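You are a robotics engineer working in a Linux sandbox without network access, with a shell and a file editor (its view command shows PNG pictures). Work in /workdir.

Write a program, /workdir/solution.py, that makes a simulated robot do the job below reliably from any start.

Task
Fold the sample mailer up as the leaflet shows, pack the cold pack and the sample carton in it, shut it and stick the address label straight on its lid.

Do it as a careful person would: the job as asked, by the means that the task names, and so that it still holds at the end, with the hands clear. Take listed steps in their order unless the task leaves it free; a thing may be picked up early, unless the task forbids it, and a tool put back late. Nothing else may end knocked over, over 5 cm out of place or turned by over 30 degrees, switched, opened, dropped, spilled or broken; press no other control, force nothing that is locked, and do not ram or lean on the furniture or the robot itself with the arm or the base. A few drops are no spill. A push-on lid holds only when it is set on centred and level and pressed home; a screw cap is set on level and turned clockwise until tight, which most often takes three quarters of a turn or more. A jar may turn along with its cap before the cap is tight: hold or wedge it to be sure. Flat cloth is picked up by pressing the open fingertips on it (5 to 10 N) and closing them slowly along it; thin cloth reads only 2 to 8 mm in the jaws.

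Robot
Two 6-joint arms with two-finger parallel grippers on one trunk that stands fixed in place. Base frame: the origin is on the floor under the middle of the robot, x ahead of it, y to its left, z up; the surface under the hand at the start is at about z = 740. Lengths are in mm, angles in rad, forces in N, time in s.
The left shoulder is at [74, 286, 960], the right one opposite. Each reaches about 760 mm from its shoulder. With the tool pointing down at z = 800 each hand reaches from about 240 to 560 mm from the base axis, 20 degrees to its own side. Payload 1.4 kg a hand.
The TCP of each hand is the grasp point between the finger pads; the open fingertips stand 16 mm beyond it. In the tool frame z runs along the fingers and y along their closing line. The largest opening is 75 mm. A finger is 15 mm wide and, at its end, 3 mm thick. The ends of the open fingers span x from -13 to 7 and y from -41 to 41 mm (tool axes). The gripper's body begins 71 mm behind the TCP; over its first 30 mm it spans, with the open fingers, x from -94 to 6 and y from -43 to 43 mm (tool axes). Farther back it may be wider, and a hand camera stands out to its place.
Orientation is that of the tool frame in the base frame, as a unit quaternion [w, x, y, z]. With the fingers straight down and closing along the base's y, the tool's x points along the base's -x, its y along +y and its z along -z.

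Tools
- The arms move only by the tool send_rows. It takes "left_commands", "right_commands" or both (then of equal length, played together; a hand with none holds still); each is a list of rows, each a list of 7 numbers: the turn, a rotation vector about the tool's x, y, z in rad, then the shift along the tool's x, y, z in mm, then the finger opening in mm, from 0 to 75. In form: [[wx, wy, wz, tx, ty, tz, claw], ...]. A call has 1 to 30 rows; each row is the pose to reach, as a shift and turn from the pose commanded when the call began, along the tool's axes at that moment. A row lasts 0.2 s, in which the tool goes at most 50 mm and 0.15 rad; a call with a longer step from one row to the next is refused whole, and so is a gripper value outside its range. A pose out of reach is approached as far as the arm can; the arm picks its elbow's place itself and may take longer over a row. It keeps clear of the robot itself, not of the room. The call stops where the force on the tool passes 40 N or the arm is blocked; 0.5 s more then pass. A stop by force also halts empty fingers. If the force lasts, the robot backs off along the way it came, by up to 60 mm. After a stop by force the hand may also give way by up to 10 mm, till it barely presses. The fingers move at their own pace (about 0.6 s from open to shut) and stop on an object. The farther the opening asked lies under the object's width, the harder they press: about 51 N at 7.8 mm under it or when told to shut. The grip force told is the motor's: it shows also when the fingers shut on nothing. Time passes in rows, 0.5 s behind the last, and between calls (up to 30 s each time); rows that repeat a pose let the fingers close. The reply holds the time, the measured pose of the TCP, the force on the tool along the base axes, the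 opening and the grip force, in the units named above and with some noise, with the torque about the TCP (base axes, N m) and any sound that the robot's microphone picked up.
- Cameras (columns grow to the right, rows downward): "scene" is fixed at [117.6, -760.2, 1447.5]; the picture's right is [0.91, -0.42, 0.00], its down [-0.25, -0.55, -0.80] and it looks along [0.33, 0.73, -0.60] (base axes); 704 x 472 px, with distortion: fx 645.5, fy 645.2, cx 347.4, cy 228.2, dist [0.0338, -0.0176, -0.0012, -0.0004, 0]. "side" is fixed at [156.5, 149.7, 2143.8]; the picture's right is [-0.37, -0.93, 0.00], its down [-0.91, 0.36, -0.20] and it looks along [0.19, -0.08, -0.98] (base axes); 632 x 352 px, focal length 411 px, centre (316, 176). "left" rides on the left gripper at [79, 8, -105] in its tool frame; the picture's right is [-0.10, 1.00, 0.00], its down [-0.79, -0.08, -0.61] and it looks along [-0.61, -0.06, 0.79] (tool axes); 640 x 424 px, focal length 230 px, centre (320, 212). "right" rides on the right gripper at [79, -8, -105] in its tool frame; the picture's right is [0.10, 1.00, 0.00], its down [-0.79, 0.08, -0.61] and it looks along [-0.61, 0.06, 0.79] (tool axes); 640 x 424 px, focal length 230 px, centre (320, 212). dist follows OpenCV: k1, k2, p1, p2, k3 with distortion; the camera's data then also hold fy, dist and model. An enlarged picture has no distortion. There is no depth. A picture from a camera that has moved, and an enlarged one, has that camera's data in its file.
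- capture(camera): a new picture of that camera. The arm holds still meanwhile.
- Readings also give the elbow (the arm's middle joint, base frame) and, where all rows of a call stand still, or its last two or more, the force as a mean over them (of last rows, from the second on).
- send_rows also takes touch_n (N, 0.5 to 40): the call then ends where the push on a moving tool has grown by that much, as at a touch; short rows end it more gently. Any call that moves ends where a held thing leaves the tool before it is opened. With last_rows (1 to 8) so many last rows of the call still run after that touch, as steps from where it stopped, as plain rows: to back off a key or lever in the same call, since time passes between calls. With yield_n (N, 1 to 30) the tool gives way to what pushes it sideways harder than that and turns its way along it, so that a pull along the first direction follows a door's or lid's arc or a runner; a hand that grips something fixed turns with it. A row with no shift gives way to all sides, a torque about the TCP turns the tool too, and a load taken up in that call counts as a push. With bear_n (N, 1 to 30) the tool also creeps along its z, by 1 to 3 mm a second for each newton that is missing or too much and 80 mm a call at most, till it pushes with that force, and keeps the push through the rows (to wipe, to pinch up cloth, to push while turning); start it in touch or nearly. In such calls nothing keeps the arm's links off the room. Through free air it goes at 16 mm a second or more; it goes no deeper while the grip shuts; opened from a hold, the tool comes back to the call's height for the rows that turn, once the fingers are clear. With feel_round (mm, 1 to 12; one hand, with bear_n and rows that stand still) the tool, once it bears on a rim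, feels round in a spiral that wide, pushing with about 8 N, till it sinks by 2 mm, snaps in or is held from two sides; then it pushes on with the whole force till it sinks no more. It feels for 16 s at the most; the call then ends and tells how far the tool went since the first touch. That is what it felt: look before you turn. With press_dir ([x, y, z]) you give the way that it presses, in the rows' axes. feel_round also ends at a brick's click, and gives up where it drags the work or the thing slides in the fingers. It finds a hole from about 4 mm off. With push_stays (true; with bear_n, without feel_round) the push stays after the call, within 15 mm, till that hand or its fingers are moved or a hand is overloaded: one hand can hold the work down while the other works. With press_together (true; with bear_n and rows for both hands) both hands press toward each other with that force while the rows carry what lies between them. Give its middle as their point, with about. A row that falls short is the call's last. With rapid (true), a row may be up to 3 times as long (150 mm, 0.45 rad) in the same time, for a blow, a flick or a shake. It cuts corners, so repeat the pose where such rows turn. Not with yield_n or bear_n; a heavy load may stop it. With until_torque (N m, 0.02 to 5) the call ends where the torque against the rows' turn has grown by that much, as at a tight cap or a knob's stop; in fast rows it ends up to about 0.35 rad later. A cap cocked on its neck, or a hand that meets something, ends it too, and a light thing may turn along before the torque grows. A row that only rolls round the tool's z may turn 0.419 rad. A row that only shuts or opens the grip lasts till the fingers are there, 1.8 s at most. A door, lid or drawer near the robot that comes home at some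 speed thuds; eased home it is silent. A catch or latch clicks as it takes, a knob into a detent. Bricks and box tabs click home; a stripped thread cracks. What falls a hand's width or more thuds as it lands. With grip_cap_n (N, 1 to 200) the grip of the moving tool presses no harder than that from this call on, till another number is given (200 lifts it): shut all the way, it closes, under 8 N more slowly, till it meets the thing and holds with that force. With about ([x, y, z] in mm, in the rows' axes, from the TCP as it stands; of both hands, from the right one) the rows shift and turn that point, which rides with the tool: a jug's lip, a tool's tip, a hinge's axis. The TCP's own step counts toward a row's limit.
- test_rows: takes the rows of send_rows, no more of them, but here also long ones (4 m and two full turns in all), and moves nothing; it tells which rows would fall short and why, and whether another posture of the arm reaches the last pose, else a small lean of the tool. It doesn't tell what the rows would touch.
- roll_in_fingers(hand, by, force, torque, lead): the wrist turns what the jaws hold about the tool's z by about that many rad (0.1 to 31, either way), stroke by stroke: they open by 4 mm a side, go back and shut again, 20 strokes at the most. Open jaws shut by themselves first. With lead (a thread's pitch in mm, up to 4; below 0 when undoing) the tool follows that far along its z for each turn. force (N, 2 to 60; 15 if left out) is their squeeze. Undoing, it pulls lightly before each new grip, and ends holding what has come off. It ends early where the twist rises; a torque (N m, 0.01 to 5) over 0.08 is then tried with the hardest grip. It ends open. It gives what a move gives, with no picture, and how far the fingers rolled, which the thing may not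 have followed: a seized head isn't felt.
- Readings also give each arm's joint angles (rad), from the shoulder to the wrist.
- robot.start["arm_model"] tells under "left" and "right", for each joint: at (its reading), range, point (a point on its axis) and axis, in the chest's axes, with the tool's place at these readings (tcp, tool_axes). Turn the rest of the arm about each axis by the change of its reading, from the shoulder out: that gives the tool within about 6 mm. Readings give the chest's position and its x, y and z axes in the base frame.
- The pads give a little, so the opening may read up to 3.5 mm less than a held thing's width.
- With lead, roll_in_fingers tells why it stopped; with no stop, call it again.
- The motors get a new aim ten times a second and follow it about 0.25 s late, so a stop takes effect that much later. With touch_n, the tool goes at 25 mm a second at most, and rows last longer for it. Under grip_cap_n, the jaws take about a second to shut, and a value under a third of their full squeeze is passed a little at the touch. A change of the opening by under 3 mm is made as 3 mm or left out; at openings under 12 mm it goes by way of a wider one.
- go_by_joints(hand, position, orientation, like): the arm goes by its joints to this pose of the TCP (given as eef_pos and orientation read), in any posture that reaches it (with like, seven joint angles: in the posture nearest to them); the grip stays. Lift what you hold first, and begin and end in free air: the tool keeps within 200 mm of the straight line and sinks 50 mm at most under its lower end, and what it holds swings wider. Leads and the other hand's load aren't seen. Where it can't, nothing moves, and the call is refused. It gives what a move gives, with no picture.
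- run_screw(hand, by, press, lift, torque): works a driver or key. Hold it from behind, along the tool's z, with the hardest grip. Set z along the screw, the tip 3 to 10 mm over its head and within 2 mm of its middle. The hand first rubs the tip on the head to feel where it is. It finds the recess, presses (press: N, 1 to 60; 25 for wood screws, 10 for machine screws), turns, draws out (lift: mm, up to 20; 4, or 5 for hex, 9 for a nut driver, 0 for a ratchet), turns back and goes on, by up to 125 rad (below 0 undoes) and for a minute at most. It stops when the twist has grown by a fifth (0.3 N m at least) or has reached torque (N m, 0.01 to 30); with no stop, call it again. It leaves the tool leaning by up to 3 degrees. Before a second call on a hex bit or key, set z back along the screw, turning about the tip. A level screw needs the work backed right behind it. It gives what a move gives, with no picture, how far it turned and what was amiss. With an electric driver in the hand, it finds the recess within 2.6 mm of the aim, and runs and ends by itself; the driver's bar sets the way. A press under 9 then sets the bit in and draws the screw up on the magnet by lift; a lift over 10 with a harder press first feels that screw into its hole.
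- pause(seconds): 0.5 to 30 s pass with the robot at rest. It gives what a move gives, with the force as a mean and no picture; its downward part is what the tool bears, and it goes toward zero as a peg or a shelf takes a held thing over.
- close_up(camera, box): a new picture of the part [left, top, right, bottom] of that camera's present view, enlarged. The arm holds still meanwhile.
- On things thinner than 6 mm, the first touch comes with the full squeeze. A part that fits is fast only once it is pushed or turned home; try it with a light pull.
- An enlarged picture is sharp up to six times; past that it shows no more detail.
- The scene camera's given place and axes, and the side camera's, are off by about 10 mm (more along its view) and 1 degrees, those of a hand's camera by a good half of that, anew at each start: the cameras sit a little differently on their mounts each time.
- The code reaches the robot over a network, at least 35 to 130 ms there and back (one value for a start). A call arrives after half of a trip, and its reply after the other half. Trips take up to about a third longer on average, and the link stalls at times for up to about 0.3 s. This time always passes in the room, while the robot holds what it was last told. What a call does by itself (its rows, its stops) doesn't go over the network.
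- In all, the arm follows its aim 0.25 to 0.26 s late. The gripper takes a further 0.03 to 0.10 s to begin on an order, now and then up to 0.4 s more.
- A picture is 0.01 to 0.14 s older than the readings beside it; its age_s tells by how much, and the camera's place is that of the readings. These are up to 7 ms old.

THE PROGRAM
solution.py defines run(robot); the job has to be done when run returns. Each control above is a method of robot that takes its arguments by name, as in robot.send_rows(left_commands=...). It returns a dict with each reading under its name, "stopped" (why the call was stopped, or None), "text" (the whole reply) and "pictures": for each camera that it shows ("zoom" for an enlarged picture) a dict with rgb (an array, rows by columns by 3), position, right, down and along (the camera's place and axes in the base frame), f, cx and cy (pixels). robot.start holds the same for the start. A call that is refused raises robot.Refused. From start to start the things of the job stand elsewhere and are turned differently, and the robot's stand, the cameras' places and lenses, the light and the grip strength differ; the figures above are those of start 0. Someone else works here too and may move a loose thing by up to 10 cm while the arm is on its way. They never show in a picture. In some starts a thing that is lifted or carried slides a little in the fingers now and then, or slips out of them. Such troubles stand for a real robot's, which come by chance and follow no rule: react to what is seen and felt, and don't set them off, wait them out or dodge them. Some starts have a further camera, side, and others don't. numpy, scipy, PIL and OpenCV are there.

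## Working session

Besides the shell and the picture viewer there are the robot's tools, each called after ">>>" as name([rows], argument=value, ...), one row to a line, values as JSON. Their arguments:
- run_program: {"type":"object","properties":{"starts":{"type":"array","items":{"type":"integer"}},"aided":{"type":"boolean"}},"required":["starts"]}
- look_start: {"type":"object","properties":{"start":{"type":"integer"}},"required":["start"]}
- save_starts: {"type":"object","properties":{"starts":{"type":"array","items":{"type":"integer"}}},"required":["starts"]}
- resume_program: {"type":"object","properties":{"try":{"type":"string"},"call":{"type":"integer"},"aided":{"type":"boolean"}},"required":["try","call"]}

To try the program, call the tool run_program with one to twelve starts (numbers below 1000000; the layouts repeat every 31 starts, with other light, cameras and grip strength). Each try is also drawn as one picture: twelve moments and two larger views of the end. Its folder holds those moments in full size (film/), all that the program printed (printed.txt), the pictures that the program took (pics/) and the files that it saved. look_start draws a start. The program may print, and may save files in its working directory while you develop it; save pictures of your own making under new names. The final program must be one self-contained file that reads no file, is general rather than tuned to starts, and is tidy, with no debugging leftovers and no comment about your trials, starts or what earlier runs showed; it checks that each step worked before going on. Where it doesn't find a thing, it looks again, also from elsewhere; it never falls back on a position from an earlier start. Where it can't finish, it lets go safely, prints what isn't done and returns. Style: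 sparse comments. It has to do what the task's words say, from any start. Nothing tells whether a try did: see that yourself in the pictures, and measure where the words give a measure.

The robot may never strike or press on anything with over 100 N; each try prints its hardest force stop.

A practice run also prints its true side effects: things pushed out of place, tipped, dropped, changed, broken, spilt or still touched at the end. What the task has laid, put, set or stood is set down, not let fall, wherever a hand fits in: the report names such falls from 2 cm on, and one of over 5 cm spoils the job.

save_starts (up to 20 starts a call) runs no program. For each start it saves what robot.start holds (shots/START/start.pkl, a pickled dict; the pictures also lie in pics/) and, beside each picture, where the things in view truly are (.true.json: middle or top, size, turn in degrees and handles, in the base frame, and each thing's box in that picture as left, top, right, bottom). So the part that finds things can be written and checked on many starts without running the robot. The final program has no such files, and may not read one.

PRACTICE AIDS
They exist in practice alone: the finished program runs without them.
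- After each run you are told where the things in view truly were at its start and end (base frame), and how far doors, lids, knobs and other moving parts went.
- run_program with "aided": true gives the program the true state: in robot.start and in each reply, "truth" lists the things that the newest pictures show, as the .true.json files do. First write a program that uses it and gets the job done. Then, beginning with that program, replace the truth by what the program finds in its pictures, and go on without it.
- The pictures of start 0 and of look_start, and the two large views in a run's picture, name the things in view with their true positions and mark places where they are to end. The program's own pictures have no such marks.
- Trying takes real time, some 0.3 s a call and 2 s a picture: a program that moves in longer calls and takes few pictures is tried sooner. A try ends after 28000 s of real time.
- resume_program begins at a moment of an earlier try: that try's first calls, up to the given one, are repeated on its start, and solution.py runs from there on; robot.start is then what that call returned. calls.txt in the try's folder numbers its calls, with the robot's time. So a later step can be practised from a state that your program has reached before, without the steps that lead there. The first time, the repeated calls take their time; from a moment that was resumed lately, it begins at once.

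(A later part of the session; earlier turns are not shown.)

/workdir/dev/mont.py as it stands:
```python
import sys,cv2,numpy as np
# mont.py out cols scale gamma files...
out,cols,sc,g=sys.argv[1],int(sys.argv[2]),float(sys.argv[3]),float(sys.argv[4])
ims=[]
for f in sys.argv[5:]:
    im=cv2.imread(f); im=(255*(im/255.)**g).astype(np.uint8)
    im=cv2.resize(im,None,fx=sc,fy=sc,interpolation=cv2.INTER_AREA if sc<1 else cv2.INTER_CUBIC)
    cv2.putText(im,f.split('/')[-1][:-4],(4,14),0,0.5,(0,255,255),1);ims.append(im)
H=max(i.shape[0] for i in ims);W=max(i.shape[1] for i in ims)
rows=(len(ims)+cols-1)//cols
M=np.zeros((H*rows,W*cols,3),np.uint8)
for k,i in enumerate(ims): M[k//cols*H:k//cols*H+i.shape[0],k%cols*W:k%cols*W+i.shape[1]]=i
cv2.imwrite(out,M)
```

>>> run_program(starts=[16], aided=true)

```text
start 16: the program ran to its end; ended at 945 s after 474 calls; force stops 0; side effects: parcel flap is still touched; parcel right side is still touched; picture: runs/079_start16/film.png
truly, at the start (base frame, mm): sample mailer middle [441.0, 112.0, 741.0], turned -89.0 degrees; cold pack middle [543.0, 429.0, 749.0], turned 109.0 degrees; sample mailer inside top [445.0, 112.0, 743.0], turned -89.0 degrees; sample carton middle [361.0, 412.0, 749.0], turned 177.0 degrees; address label middle [485.0, -301.0, 816.0], turned -54.0 degrees; sample mailer right front ear middle [355.0, -1.0, 741.0], turned to -0.0 degrees (shut 90.0, open 0.0); sample mailer left front ear middle [349.0, 221.0, 741.0], turned to -0.0 degrees (shut 90.0, open 0.0); sample mailer left inner wall middle [437.0, 301.0, 741.0], turned to 0.0 degrees (shut 90.0, open 0.0); sample mailer left wall top middle [437.0, 267.0, 741.0], turned to 0.0 degrees (shut 90.0, open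 0.0); sample mailer left outer wall middle [438.0, 232.0, 741.0], turned to -0.0 degrees (shut 90.0, open 0.0); sample mailer front wall middle [351.0, 110.0, 741.0], turned to 0.0 degrees (shut 90.0, open 0.0); sample mailer right wall top middle [445.0, -43.0, 741.0], turned to 0.0 degrees (shut 90.0, open 0.0); sample mailer right outer wall middle [444.0, -8.0, 741.0], turned to -0.0 degrees (shut 90.0, open 0.0); sample mailer right inner wall middle [446.0, -77.0, 741.0], turned to 0.0 degrees (shut 90.0, open 0.0); sample mailer left back ear middle [528.0, 225.0, 741.0], turned to 0.0 degrees (shut 90.0, open 0.0); sample mailer right back ear middle [533.0, 3.0, 741.0], turned to 0.0 degrees (shut 90.0, open 0.0)
truly, at the end (base frame, mm): sample mailer middle [261.0, 118.0, 754.0], turned -119.0 degrees; cold pack middle [238.0, 86.0, 759.0], turned 150.0 degrees; sample mailer inside top [264.0, 115.0, 756.0], turned -119.0 degrees; sample carton middle [272.0, 142.0, 769.0], turned 152.0 degrees; address label middle [485.0, -301.0, 816.0], turned -54.0 degrees; sample mailer lid middle [311.0, 69.0, 873.0], turned to -7.8 degrees (shut 90.0, open 0.0); sample mailer tuck flap middle [317.0, 52.0, 956.0], turned to -2.9 degrees (shut 90.0, open 0.0); sample mailer right lid wing middle [263.0, -17.0, 859.0], turned to 0.3 degrees (shut 90.0, open 0.0); sample mailer left lid wing middle [360.0, 156.0, 888.0], turned to 0.3 degrees (shut 90.0, open 0.0); sample mailer back wall middle [310.0, 85.0, 785.0], turned to 89.6 degrees (shut 90.0, open 0.0); sample mailer right wall top middle [215.0, 36.0, 804.0], turned to 91.7 degrees (shut 90.0, open 0.0); sample mailer left wall top middle [297.0, 183.0, 829.0], turned to 90.7 degrees (shut 90.0, open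 0.0); sample mailer right inner wall middle [219.0, 43.0, 774.0], turned to 87.7 degrees (shut 90.0, open 0.0); sample mailer left inner wall middle [298.0, 184.0, 797.0], turned to 88.7 degrees (shut 90.0, open 0.0); sample mailer right outer wall middle [216.0, 37.0, 773.0], turned to 89.6 degrees (shut 90.0, open 0.0); sample mailer left outer wall middle [301.0, 190.0, 798.0], turned to 89.6 degrees (shut 90.0, open 0.0)
truly, parts that move: sample mailer right front ear turns from 90 (shut) to 0 (open) degrees: -0 at the start, -0 to 172 on the way, 89.5 at the end; sample mailer left front ear turns from 90 (shut) to 0 (open) degrees: -0 at the start, -0 to 172 on the way, 89.5 at the end; sample mailer left inner wall turns from 90 (shut) to 0 (open) degrees: 0 at the start, 0 to 105.7 on the way, 88.7 at the end; sample mailer left wall top turns from 90 (shut) to 0 (open) degrees: 0 at the start, 0 to 99.7 on the way, 90.7 at the end; sample mailer left outer wall turns from 90 (shut) to 0 (open) degrees: -0 at the start, -6.2 to 90.4 on the way, 89.6 at the end; sample mailer front wall turns from 90 (shut) to 0 (open) degrees: 0 at the start, 0 to 89.6 on the way, 89.4 at the end; sample mailer right wall top turns from 90 (shut) to 0 (open) degrees: 0 at the start, -0.3 to 99.7 on the way, 91.7 at the end; sample mailer right outer wall turns from 90 (shut) to 0 (open) degrees: -0 at the start, -0 to 90.4 on the way, 89.6 at the end
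[107] failed lift_ear gaps 60.5 0.0 LBE6
[183] look release_back 0.78 (0.3 0.0 0.0) LBE+23
[437] failed pack_sample gaps 74.5 59.7 FW89 BW89 LFE90 LBE90 LO90 LT91 LI89 RFE90 RBE90 RO90 RT92 RI88
ENDED in 6 packing: Trouble('the sample carton could not be found') calls 474 pics 184 1234s
```

```bash
cd /workdir; sed -n '/===== 3/,$p' runs/079_start16/log.txt | cut -c1-230
```

```text
===== 3 raising the front and back walls
   90 r [-40  80   4] lag [ 1  1 -2] F [0. 0. 0.] g0 (-0 0 -0.1) 
   92 r [-40  80   3] lag [4 5 3] F [  0.   0. -18.] g0 (-0 0 -0.1) 
  look 98 raise_walls le ri sc si share 0.69 moved (0.9 -0.6 0.0) err (1.0 -0.7 0.1) |  | off  0.3s
> take_ear 98
> lift_ear 98
  look 107 lift_ear le ri sc si share 0.69 moved (1.2 -0.4 0.1) err (1.2 -0.4 0.1) | LBE6 | off  0.8s
!! failed lift_ear gaps 60.5 0.0 LBE6
> lift_ear 107
  look 116 lift_ear le ri sc si share 0.72 moved (1.2 -0.5 0.1) err (1.0 -0.4 -0.0) | LBE17 | off  0.8s
> crease_front 119
  look 134 crease_front le ri sc si share 0.85 moved (0.1 -0.5 -1.0) err (-0.0 0.4 0.1) | FW36 LBE31 | off  1.0s
> lever_back 134
  look 145 lever_back le ri sc si share 0.69 moved (0.5 1.0 0.3) err (1.5 0.2 0.1) | FW36 BW15 LBE19 | off  1.6s
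> raise_back 145
  look 162 release_back le ri sc si share 0.80 moved (3.2 4.6 -3.4) err (0.5 -0.1 -0.1) | LBE9 | off  1.7s
> push_away 162
> crease_back 162
  look 183 release_back le ri sc si share 0.78 moved (0.4 -0.3 0.0) err (0.3 0.0 0.0) | LBE-16 RBE-18 | off LBE+23 1.8s
!! look release_back 0.78 (0.3 0.0 0.0) LBE+23
> take_front 183
  look 193 raise_walls le ri sc si share 0.78 moved (11.4 5.5 -0.7) err (0.3 -0.6 -0.0) | FW90 BW82 LBE-16 | off  1.0s
CK 4 call 193 pics 72 425s
===== 4 folding the ears in
  look 200 move_on le ri sc si share 0.71 moved (5.6 -2.2 0.0) err (0.6 -0.5 -0.3) | FW90 BW82 LBE-16 | off  0.3s
> fold_ear_right_back 200
  look 212 fold_ear le ri sc si share 0.74 moved (-0.2 -1.0 -0.4) err (0.2 -0.1 -0.0) | FW89 BW72 LBE-16 | off  2.1s
> fold_ear_right_front 212
  look 224 fold_ear le ri sc si share 0.74 moved (0.4 -0.3 -0.0) err (0.6 -0.3 -0.0) | FW89 BW72 LBE-16 RFE89 | off  2.1s
> right_back 224
  look 232 right_back le ri sc si share 0.69 moved (-0.4 -1.1 -0.4) err (0.2 0.0 -0.1) | FW89 BW86 LBE-16 RFE89 | off  1.2s
   233 l [-57 -58  30] lag [-3  3  0] F [  0.   0. -10.] g2 (-1 -1 1.0) FW88 BW85 LBE-16 RFE89
> pinch_ears 234
  look 248 pinch_ears le ri sc si share 0.74 moved (0.1 -1.9 0.9) err (0.7 -0.8 -0.2) | FW88 BW88 RFE91 RBE91 | off  1.1s
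   249 l [-101  -58   91] lag [-1 -2 -1] F [0. 0. 0.] g30 (0 0 -0.0) FW88 BW88 RFE91 RBE91
  look 255 fold_ears le ri sc si share 0.76 moved (1.0 -0.3 -0.1) err (1.0 -0.4 -0.1) | FW88 BW88 RFE91 RBE91 | off  2.1s
  look 262 move_on le ri sc si share 0.65 moved (-9.8 -1.5 -0.4) err (1.5 -0.4 -0.0) | FW87 BW88 RFE91 RBE91 RO3 | off  0.3s
  look 269 move_on le ri sc si share 0.59 moved (-9.6 -1.9 -0.3) err (1.1 -0.9 0.2) | FW87 BW88 RFE90 RBE91 RO3 | off  0.3s
> fold_ear_left_back 269
  look 281 fold_ear le ri sc si share 0.70 moved (7.7 -1.8 0.5) err (2.3 -0.7 0.4) | FW87 BW88 RFE90 RBE90 RO2 | off  2.0s
> fold_ear_left_front 281
  look 293 fold_ear le ri sc si share 0.74 moved (3.9 -1.5 0.8) err (2.9 -0.4 -0.0) | FW87 BW88 RFE90 RBE90 RO2 | off  2.2s
CK 5 call 293 pics 114 793s
===== 5 rolling the side walls in
> roll_side_left 293
  look 301 roll_side le ri sc si share 0.69 moved (4.7 3.2 -1.4) err (1.8 -0.5 -0.1) | FW87 BW88 LO11 LT6 LI5 RFE90 RBE90 | off  1.0s
> seat_tabs 308 left
  [310] seat_tabs ['heard: click, click'] click, click
   gaps 8.6 2.0
   312 r [-89 -55  93] lag [-3 -1 -2] F [0. 0. 0.] g24 (1 0 0.2) FW87 BW88 LFE90 LBE90 LO90 LT82 LI99 RFE89 RBE90
  look 318 roll_sides le ri sc si share 0.78 moved (-0.2 -0.1 -0.0) err (-1.0 -0.2 -0.2) | FW87 BW88 LFE90 LBE90 LO90 LT82 LI99 | off  1.8s
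  look 325 move_on le ri sc si share 0.68 moved (1.4 4.6 0.7) err (-1.0 -0.9 -0.4) | FW87 BW88 LFE90 LBE90 LO90 LT82 LI99 | off  0.3s
> roll_side_right 325
  look 333 roll_side le ri sc si share 0.68 moved (-1.8 -3.2 -1.1) err (-0.1 -0.4 -0.0) | FW87 BW88 LFE90 LBE90 LO90 LT82 LI99 RFE89 RO11 RT6 RI6 | off  0.9s
> seat_tabs 340 right
  [342] seat_tabs ['heard: click, click'] click, click
   gaps 8.6 8.6
   344 r [-85 -36  77] lag [-2 -1  1] F [0. 0. 0.] g30 (-1 0 0.8) FW88 LFE90 LBE90 LO90 LT82 LI99 RFE90 RBE90 RO90 RT81 RI98
  look 352 move_on le ri sc si share 0.62 moved (6.6 -3.8 -0.9) err (-0.4 0.3 0.2) | FW89 BW89 LFE90 LBE90 LO90 LT82 LI99 | off  0.3s
   353 l [-92 -37  75] lag [-2 -2  0] F [0. 0. 0.] g30 (1 1 0.4) FW89 BW89 LFE90 LBE90 LO90 LT82 LI98
  look 359 roll_sides le ri sc si share 0.83 moved (1.4 0.9 0.1) err (0.2 0.4 -0.1) | LO90 LT82 LI98 RFE90 RO90 RT81 RI98 | off  1.2s
   362 l [-82  -2  68] lag [-1 -2 -1] F [0. 0. 0.] g0 (-0 0 0.2) FW89 BW89 LFE90 LBE90 LO90 LT82 LI98 RT81
   364 l [-82  -2  67] lag [0 3 6] F [  0.   0. -25.] g0 (-0 0 0.2) FW89 BW89 LFE90 LBE90 LO90 LT91 LI89 RT81
   366 l [-82  -2  97] lag [-1 -3 -1] F [0. 0. 0.] g0 (-1 -0 -0.3) FW89 BW89 LFE90 LBE90 LO90 LT91 LI89 RT81
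   371 r [-83  -2  68] lag [-1 -1  1] F [0. 0. 0.] g0 (-1 -0 -0.2) FW89 BW89 LT91 RFE90 RBE90 RO90 RT81 RI98
   373 r [-83  -2  67] lag [-1  3  9] F [  0.   0. -25.] g0 (-1 -0 -0.2) FW89 BW89 LT91 RFE90 RBE90 RO90 RT93 RI88
   375 r [-83  -2  97] lag [ 0 -1 -3] F [0. 0. 0.] g0 (-1 -0 -0.2) FW89 BW89 LT91 RFE90 RBE90 RO90 RT92 RI88
  look 382 roll_sides le ri sc si share 0.79 moved (-0.7 0.1 -0.1) err (-0.1 0.2 0.0) | LFE90 LO90 LT91 LI89 RO90 RT92 RI88 | off  3.1s
CK 6 call 382 pics 151 1082s
===== 6 packing
> pack_cold 382
  sight 385 find cold pack (543 427 -71.6) true (541 427 108.6) z749 tilt 0
  sight 390 pick cold pack (541 432 -71.6) true (541 427 108.6) z749 tilt 0
  sight 398 pack cold pack none true (381 103 -171.4) z831 tilt 1
  look 408 pack le sc si share 0.77 moved (2.9 3.6 1.5) err (0.2 0.4 -0.3) | FW89 BW89 LFE90 LBE90 LO90 LT91 LI89 | off  0.3s
  sight 410 lying_inside cold pack (392 105 -169.2) true (388 104 -170.4) z752 tilt 0
> pack_sample 410
  sight 412 find sample carton (365 457 2.7) true (366 458 -177.4) z749 tilt 0
  sight 417 pick sample carton (368 459 2.7) true (366 458 -177.4) z749 tilt 0
  sight 425 pack sample carton none true (365 161 -168.4) z836 tilt 1
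  look 435 pack le sc si share 0.75 moved (-2.8 -0.7 -1.6) err (0.1 0.7 -0.3) | FW89 BW89 LFE90 LBE90 LO90 LT91 LI89 | off  0.3s
  sight 437 lying_inside sample carton none true (374 161 -170.4) z752 tilt 0
!! failed pack_sample gaps 74.5 59.7 FW89 BW89 LFE90 LBE90 LO90 LT91 LI89 RFE90 RBE90 RO90 RT92 RI88
> pack_sample 437
  sight 439 find sample carton none true (374 161 -170.4) z752 tilt 0
  sight 441 find sample carton none true (374 161 -170.4) z752 tilt 0
  sight 443 find sample carton none true (374 161 -170.4) z752 tilt 0
  sight 448 find sample carton none true (374 161 -170.4) z752 tilt 0
  sight 450 find sample carton none true (374 161 -170.4) z752 tilt 0
  sight 452 find sample carton none true (374 161 -170.4) z752 tilt 0
  sight 454 find sample carton none true (374 161 -170.4) z752 tilt 0
  sight 456 find sample carton none true (374 161 -170.4) z752 tilt 0
  sight 458 find sample carton none true (374 161 -170.4) z752 tilt 0
  sight 460 find sample carton none true (374 161 -170.4) z752 tilt 0
  sight 462 find sample carton none true (374 161 -170.4) z752 tilt 0
  sight 464 find sample carton (741 302 7.5) true (374 161 -170.4) z752 tilt 0
  sight 466 find sample carton none true (374 161 -170.4) z752 tilt 0
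  sight 468 find sample carton none true (374 161 -170.4) z752 tilt 0
  sight 470 find sample carton none true (286 92 129.6) z752 tilt 0
  sight 472 find sample carton none true (272 145 149.6) z755 tilt 3
  sight 474 find sample carton none true (268 142 151.6) z769 tilt 8
Traceback (most recent call last):
  File "solution.py", line 2450, in run
    print('=====',k,name);step(b)
                          ~~~~^^^
  File "solution.py", line 2069, in pack_goods
    pack(b, "sample carton", -33)
    ~~~~^^^^^^^^^^^^^^^^^^^^^^^^^
  File "solution.py", line 1231, in repeated
    if logged(step, args):
       ~~~~~~^^^^^^^^^^^^
  File "solution.py", line 2395, in logged
    try: ok=step(*args)
            ~~~~^^^^^^^
  File "solution.py", line 2047, in pack
    held = pick(b, name)
  File "solution.py", line 2012, in pick
    find(b, name)
    ~~~~^^^^^^^^^
  File "solution.py", line 1520, in find
    raise Trouble(f"the {name} could not be found")
<run_path>.Trouble: the sample carton could not be found

ENDED in 6 packing: Trouble('the sample carton could not be found')
```

View /workdir/runs/079_start16/film.png

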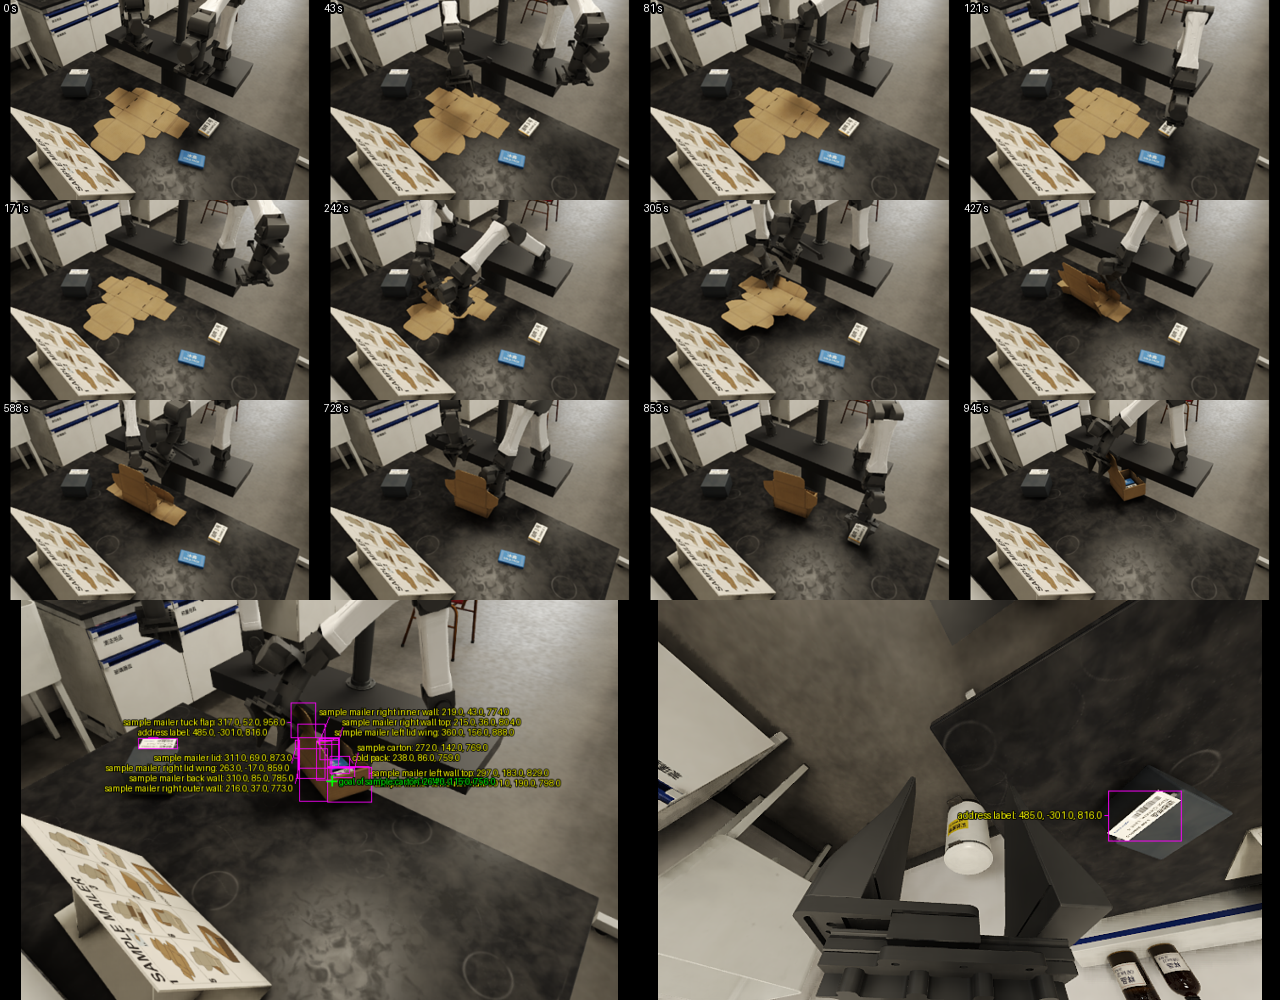

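```bash
cd /workdir; cat src/c_vis.py; ls runs/079_start16/pics | sed -n '1,5p;150,200p' | tr '\n' ' '
```

```text
# ---------------------------------------------------------------- pictures

class View:
    """A picture with its camera, which stands where the calibration puts it."""

    def __init__(self, picture, name, rig):
        self.name, self.rgb, self.size = name, picture["rgb"], picture["rgb"].shape[1::-1]
        self.focal = vec(picture["f"], picture.get("fy", picture["f"]))
        self.centre = vec(picture["cx"], picture["cy"]) - 0.5
        self.dist = picture.get("dist")
        U, _, V = np.linalg.svd(np.stack([picture[k] for k in ("right", "down", "along")], 1))
        self.told = pose(U @ V, picture["position"])
        self.robot = [BEAM] + rig.arms["left"].solids() + rig.arms["right"].solids()
        if name in HANDS:
            arm = rig.arms[name]
            self.q = inverse(name, self.told @ inv(camera_mount(name)))
            self.q = arm.q if self.q is None else self.q
            self.sense, self.gap = arm.sense.copy(), arm.gap
            self.pose = arm.true(self.q) @ arm.mount
        else:
            self.pose = rig.mounts[name] @ self.told

    def pixels(self, X):
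        """Pixels of points given in the camera's frame."""
        p = X[..., :2] / np.maximum(X[..., 2:], 1e-3)
        if self.dist is not None:
            k1, k2, p1, p2, k3 = self.dist
            x, y = p[..., 0], p[..., 1]
            r = np.minimum(x * x + y * y, 1.5)
            g = 1 + r * (k1 + r * (k2 + r * k3))
            p = np.stack([x * g + 2 * p1 * x * y + p2 * (r + 2 * x * x), y * g + p1 * (r + 2 * y * y) + 2 * p2 * x * y], -1)
        return p * self.focal + self.centre

    def project(self, X):
        return self.pixels(tf(inv(self.pose), X))

    def inside(self, uv, border=0):
        w, h = self.size
        return (uv[..., 0] > border) & (uv[..., 0] < w - 1 - border) & (uv[..., 1] > border) & (uv[..., 1] < h - 1 - border)

    def open(self):
        """1 where the robot does not stand in the picture."""
        mask = np.ones(self.rgb.shape[:2], np.float32)
        lattice = np.stack(np.meshgrid(*[np.linspace(-1, 1, 6)] * 3), -1).reshape(-1, 3)
        for F, half in self.robot:
            X = tf(inv(F @ self.pose), lattice * half)
            if (X[:, 2] > 8).any() and (abs(tf(F, self.pose[:3, 3])) > half + 8).any():
                corners = np.clip(self.pixels(X[X[:, 2] > 8]), -3e4, 3e4).astype(np.int32)
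                cv2.fillConvexPoly(mask, cv2.convexHull(corners), 0)
        return mask

    def mask(self, colour, level=0.52):
        r, g, b = np.moveaxis(cv2.GaussianBlur(self.rgb.astype(np.float32), (0, 0), 0.8), -1, 0)
        card = (r - b > 0.3 * r) & (r > 30) & (g > b) & (r > g)
        if colour == "white":
            least = np.minimum(r, b)
            return ((least > level * max(170, np.percentile(least, 99.7))) & ~card).astype(np.float32)
        return (card if colour == "card" else (b - r > 0.42 * b) & (b > 50)).astype(np.float32)


def sample(image, uv):
    m = np.clip(uv, -1e4, 1e4).reshape(len(uv), -1, 2).astype(np.float32)
    return cv2.remap(image, m[..., 0], m[..., 1], cv2.INTER_LINEAR).reshape(uv.shape[:-1] + image.shape[2:])


def rectangle(x0, x1, y0, y1):
    return np.array([(x0, y0), (x0, y1), (x1, y1), (x1, y0)], float)


# The mailer's frame: origin under the middle of its floor, x to the right, y toward the lid.
HALF = [(0, -110.4), (4.2, -111.2), (7.8, -113.5), (10.2, -117.1), (11, -121.3), (86.3, -121.3), (86.3, -119.4),
        (115.1, -117.4), (140.4, -103.5), (140.4, -65.8), (138, -62), (141, -60.3), (152.8, -60.3), (152.8, -56),
        (220.1, -52.8), (220.1, -43), (222, -41), (222, -20), (220.1, -18.5), (220.1, 18.5), (222, 20), (222, 41),
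        (220.1, 43), (220.1, 52.8), (152.8, 56), (152.8, 60.3), (141, 60.3), (138, 62), (140.4, 65.8),
        (140.4, 103.5), (115.1, 117.4), (86.3, 119.4), (86.3, 121.8), (82, 123.5), (86, 125.3), (94, 128.7),
        (104, 135.7), (114.2, 146.2), (123.8, 159.3), (131.8, 172.4), (131.8, 210.2), (78.4, 229.6), (78.3, 235.6),
        (73, 236.3), (73.1, 269), (71.5, 278.3), (66.8, 285.5), (59.3, 290.8), (51, 292.6)]
OUTLINE = np.array(HALF + [(-x, y) for x, y in HALF[:0:-1]])
SLOTS = [rectangle(x, x + 4.8, y, y + 24.7) for x in (79.7, -84.5) for y in (18.5, -43.2)]


def edge_points(polygons, step=4.0, shortest=6.0):
    """Points along the polygons' sides, each with its side's direction."""
    points, directions = [], []
    for polygon in polygons:
        for a, b in zip(polygon, np.roll(polygon, -1, 0)):
            length = np.linalg.norm(b - a)
            if length >= shortest:
                n = max(1, int((length - 3) / step))
                for s in (np.arange(n) + 0.5) / n:
                    points.append(a + (b - a) * (1.5 + s * (length - 3)) / length)
                    directions.append((b - a) / length)
    return np.array(points), np.array(directions)


def table_grid(x0, x1, y0, y1, cell, z):
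    x, y = np.meshgrid(np.arange(x0, x1, cell), np.arange(y0, y1, cell))
    return np.stack([x, y, np.full(x.shape, z)], -1)


def match(seen, grid, outline, yaws, near=None):
    """The score and the pose in which the outline covers most of what is seen on the grid, and its rim least."""
    cell = grid[0, 1, 0] - grid[0, 0, 0]
    half = int(np.linalg.norm(outline, axis=1).max() / cell) + 5
    seen = np.pad(seen.astype(np.float32), half)
    options = []
    for yaw in yaws:
        shape = np.zeros((2 * half + 1,) * 2, np.float32)
        cv2.fillPoly(shape, [np.round(outline @ rz(yaw)[:2, :2].T / cell + half).astype(np.int32)], 1)
        rim = cv2.dilate(shape, np.ones((9, 9), np.uint8)) - shape
        scores = cv2.matchTemplate(seen, shape / shape.sum() - rim / max(shape.sum(), rim.sum()), cv2.TM_CCORR)
        if near is not None:
            scores -= np.linalg.norm(grid[..., :2] - near[:2, 3], axis=-1) > 130
        _, score, _, (i, j) = cv2.minMaxLoc(scores)
        options.append((score, flat(*grid[j, i, :2], yaw)))
    return best(options)


def search_blank(views, near=None):
    """The share of the flat blank that shows by the card's colour, and its rough pose."""
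    grid = table_grid(0, 900, -500, 600, 5, TABLE + CARD)
    seen = np.max([sample(v.mask("card"), v.project(grid)) for v in views], 0)
    return match(seen, grid, OUTLINE, range(0, 360, 3) if near is None else yaw_of(near) + np.arange(-30, 31, 3), near)


def fit_blank(view, M, reaches=(30, 20, 12, 8, 5, 3, 3)):
    """Fits the flat blank's edges: its pose in the camera's frame, the fit's weight matrix, the edges matched."""
    P, D = edge_points([OUTLINE] + SLOTS)
    P, N, D = np.c_[P, np.full(len(P), CARD)], np.c_[D[:, 1], -D[:, 0], 0 * D[:, 0]], np.c_[D, 0 * D[:, 0]]
    rgb = view.rgb.astype(np.float32)
    red, tint = cv2.GaussianBlur(rgb[..., 0], (0, 0), 0.7), cv2.GaussianBlur(rgb[..., 0] - rgb[..., 2], (0, 0), 1)
    CM, rows = inv(view.pose) @ M, np.arange(len(P))
    for reach in reaches:
        u = view.pixels(tf(CM, P))
        n = (view.pixels(tf(CM, P + D)) - u) @ [[0, -1], [1, 0]]
        n *= (np.sign(np.sum(n * (view.pixels(tf(CM, P + N)) - u), 1)) / (np.linalg.norm(n, axis=1) + 1e-9))[:, None]
        s = np.arange(-reach - 3, reach + 3.01, 0.5)
        a, c = (sample(image, u[:, None] + n[:, None] * s[:, None]) for image in (red, tint))
        drop = (a[:, 4:-8] - a[:, 8:-4]) * (c[:, :-12] > 0.22 * a[:, :-12])
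        s = s[6:-6]
        k = np.argmax(drop * (1 - 0.3 * abs(s) / reach), 1)
        ok = view.inside(u, 4) & (drop[rows, k] > np.maximum(10, 0.2 * a[rows, k])) & (k > 0) & (k < len(s) - 1)
        if ok.sum() < 30:
            return CM, None, 0
        k = np.clip(k, 1, len(s) - 2)
        before, peak, after = drop[rows, k - 1], drop[rows, k], drop[rows, k + 1]
        found = u + n * (s[k] + 0.25 * np.clip((before - after) / np.minimum(before - 2 * peak + after, -1e-3), -2, 2))[:, None]
        for _ in range(5):
            def misses(v):
                return np.sum((view.pixels(tf(CM @ twist(v), P[ok])) - found[ok]) * n[ok], 1)
            r = misses(np.zeros(6))
            J = np.stack([(misses(e * 1e-4) - r) / 1e-4 for e in np.eye(6)], 1)
            w = 1 / (1 + (6 * r / reach) ** 2) ** 2
            A = J.T @ (J * w[:, None])
            CM = CM @ twist(-np.linalg.solve(A + np.diag([100] * 3 + [1e-3] * 3) * reach, J.T @ (w * r)))
    return CM, A, int(np.sum(abs(r) < 0.8))


def find_blank(view, near):
    """The flat blank in a hand's picture: its pose in the camera's frame and that fit's weights, else None."""
    fits = [fit_blank(view, search_blank([view], near)[1]), fit_blank(view, near, (12, 8, 5, 3, 3))]
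    CM, A, matched = max(fits, key=lambda fit: fit[2])
    return (CM, A) if matched >= 110 else None


def levelled(T):
    middle = tf(T, (0, 40, 0))
    return flat(*middle[:2], yaw_of(T)) @ shift(0, -40, 0)


def finger_ends(gap):
    return np.array([(5.5, s * (gap / 2 + 1.6), -0.8) for s in (-1, 1)])


def find_finger_ends(view, mount):
    """The pixels of the two open fingers' ends where they stand out against card, else None."""
    found, card = [], view.mask("card")
    for u, v in np.round(view.pixels(tf(inv(mount), finger_ends(view.gap)))).astype(int):
        window = np.s_[v - 24:v + 24, u - 22:u + 22]
        red = cv2.resize(view.rgb[window][..., 0], None, fx=6, fy=6, interpolation=cv2.INTER_CUBIC)
        bright = np.median(red[np.kron(card[window], np.ones((6, 6))) > 0]) if card[window].mean() > 0.55 else 0
        _, labels, stats, _ = cv2.connectedComponentsWithStats((red < (bright + np.percentile(red, 3)) / 2).astype(np.uint8))
        reaching = [k for k in range(1, len(stats)) if stats[k, 1] + stats[k, 3] == len(red) and stats[k, 3] > 40]
        if len(reaching) != 1 or stats[reaching[0], 1] < 18:
            return None
        top = stats[reaching[0], 1]
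        if not 6 < np.sum(labels[top + 9] == reaching[0]) < 32:
            return None
        column = np.nonzero(labels[top + 6] == reaching[0])[0].mean()
        found.append(((column + 0.5) / 6 - 0.5 + u - 22, top / 6 - 0.5 + v - 24))
    return np.array(found)



# Each loose thing: its colour, its length and width, and the height of its middle over the table.
THINGS = {"cold pack": ("blue", 100, 54, 9), "sample carton": ("white", 96, 52, 9.5), "address label": ("white", 90, 44, 76)}


def corners_of(name):
    _, length, width, height = THINGS[name]
    return np.array([(*p, z) for p in rectangle(-length / 2, length / 2, -width / 2, width / 2) for z in (-1, 1)]) * (1, 1, height % 76)


def bounds(points):
    """The smallest rectangle round points: its pose, with x along it, and its sides."""
    middle, sides, angle = cv2.minAreaRect(np.float32(points))
    return flat(*middle, wrap(angle + 90 * (sides[1] > sides[0]), 180), 0), np.sort(sides)[::-1]


def sighting(view, name, near=None):
    """The pose of the patch with the thing's colour and size: in the plane of near, else on its side of the table."""
    colour, _, _, height = THINGS[name]
    plane = shift(0, 0, TABLE + height) if near is None else near
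    region = (-90, 90, -70, 70) if near is not None else (150, 820, -620, -20) if height > 50 else (150, 820, -60, 760)
    grid, eye = table_grid(*region, 1, 0), tf(inv(plane), view.pose[:3, 3])
    pixels, disc = view.project(tf(plane, grid)), cv2.getStructuringElement(cv2.MORPH_ELLIPSE, (13, 13))
    for level in (0.52, 0.7):
        mask = (sample(view.mask(colour, level), pixels) > 0.5).astype(np.uint8)
        mask = cv2.morphologyEx(cv2.morphologyEx(mask, cv2.MORPH_CLOSE, disc), cv2.MORPH_OPEN, disc)
        for contour in cv2.findContours(mask, cv2.RETR_EXTERNAL, cv2.CHAIN_APPROX_SIMPLE)[0]:
            seen, sides = bounds(contour[:, 0] + grid[0, 0, :2])
            T = seen
            for _ in range(3):
                X = tf(T, corners_of(name))
                drawn = tf(inv(seen), eye + (X - eye) * eye[2] / (eye[2] - X[:, 2:]))[:, :2]
                top, whole = [np.array([P.min(0), P.max(0)]) for P in (drawn[1::2], drawn)]
                least, most = np.ptp(top, axis=0), np.ptp(whole, axis=0)
                lit = np.clip((sides - least) / (most - least + 0.1), 0, 1)
                T = T @ shift(*-(top + lit * (whole - top)).mean(0), 0)
            slack = 4 + 1.5 * np.linalg.norm(T[:3, 3] - eye) / view.focal[0]
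            if max(*(least - sides), *(sides - most)) < slack and cv2.contourArea(cv2.convexHull(contour)) > 0.8 * sides.prod():
                return plane @ T
    return None


def find_straight_edge(views, images, region, length, turn):
    """How clearly, and where, the images rise along the base's x over a straight stretch of the table's plane."""
    grid = table_grid(*region, 4, TABLE)
    total, count = 0, 0
    for view, image in zip(views, images):
        near, far = view.project(grid - (7, 0, 0)), view.project(grid + (7, 0, 0))
        shown = view.open() * (1 - cv2.dilate(view.mask("card"), np.ones((3, 3))))
        weight = (sample(shown, near) * sample(shown, far) > 0.99) * (tf(inv(view.pose), grid)[..., 2] > 50)
        total, count = total + weight * np.clip(sample(image, far) - sample(image, near), -1, 1), count + weight
    return match(total / (count + 0.5), grid, rectangle(-4, 4, -length / 2, length / 2), np.arange(-turn, turn + 1, 1.5))


def find_leaflet(views):
    return find_straight_edge(views, [v.mask("white") for v in views], (570, 900, -500, 600), 400, 21)


def find_table_edge(views):
    darkness = [-4 * np.log(cv2.GaussianBlur(v.rgb.mean(-1, dtype=np.float32), (0, 0), 1) + 5) for v in views]
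    return find_straight_edge(views, darkness, (130, 350, -450, 550), 900, 6)
000_left.json 000_left.png 000_right.json 000_right.png 000_scene.json 230_zoom.png 231_zoom.json 231_zoom.png 236_zoom.json 236_zoom.png 237_zoom.json 237_zoom.png 238_zoom.json 238_zoom.png 239_zoom.json 239_zoom.png 249_zoom.json 249_zoom.png 250_zoom.json 250_zoom.png 251_zoom.json 251_zoom.png 252_zoom.json 252_zoom.png 262_zoom.json 262_zoom.png 263_zoom.json 263_zoom.png 264_zoom.json 264_zoom.png 265_zoom.json 265_zoom.png 271_zoom.json 271_zoom.png 272_zoom.json 272_zoom.png 273_zoom.json 273_zoom.png 274_zoom.json 274_zoom.png 276_zoom.json 276_zoom.png 288_zoom.json 288_zoom.png 289_zoom.json 289_zoom.png 290_zoom.json 290_zoom.png 291_zoom.json 291_zoom.png 293_zoom.json 293_zoom.png 295_zoom.json 295_zoom.png 296_zoom.json 296_zoom.png 
```

```bash
cd /workdir; ls runs/079_start16/pics/*.png | tail -42 | xargs -n1 basename | tr '\n' ' '; sed -n '383,440p' runs/079_start16/calls.txt | cut -c1-90 | grep -v send_rows
```

```text
414_zoom.png 416_zoom.png 422_zoom.png 424_zoom.png 426_zoom.png 429_zoom.png 430_zoom.png 431_zoom.png 432_zoom.png 435_left.png 440_zoom.png 449_zoom.png 457_zoom.png 458_zoom.png 459_zoom.png 461_zoom.png 463_left.png 468_zoom.png 477_zoom.png 485_zoom.png 486_zoom.png 487_zoom.png 489_zoom.png 491_left.png 493_left.png 495_left.png 497_scene.png 498_side.png 500_left.png 502_left.png 504_left.png 506_left.png 508_left.png 510_left.png 512_left.png 514_left.png 516_left.png 518_left.png 520_left.png 522_left.png 524_left.png 527_left.png 385 793.2 s capture
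390 800.5 s close_up
398 819.5 s close_up
406 836.1 s close_up
407 836.3 s close_up
408 836.4 s close_up
410 841.1 s close_up
412 844.8 s capture
417 850.7 s close_up
425 864.7 s close_up
433 880.4 s close_up
434 880.5 s close_up
435 880.6 s close_up
437 885.1 s close_up
439 888.8 s capture
```

```bash
cd /workdir; P=runs/079_start16/pics; python dev/mont.py tmp/m.png 3 0.66 0.8 $P/440_zoom.png $P/449_zoom.png $P/461_zoom.png $P/477_zoom.png $P/489_zoom.png $P/491_left.png
```

```text
(no output)
```

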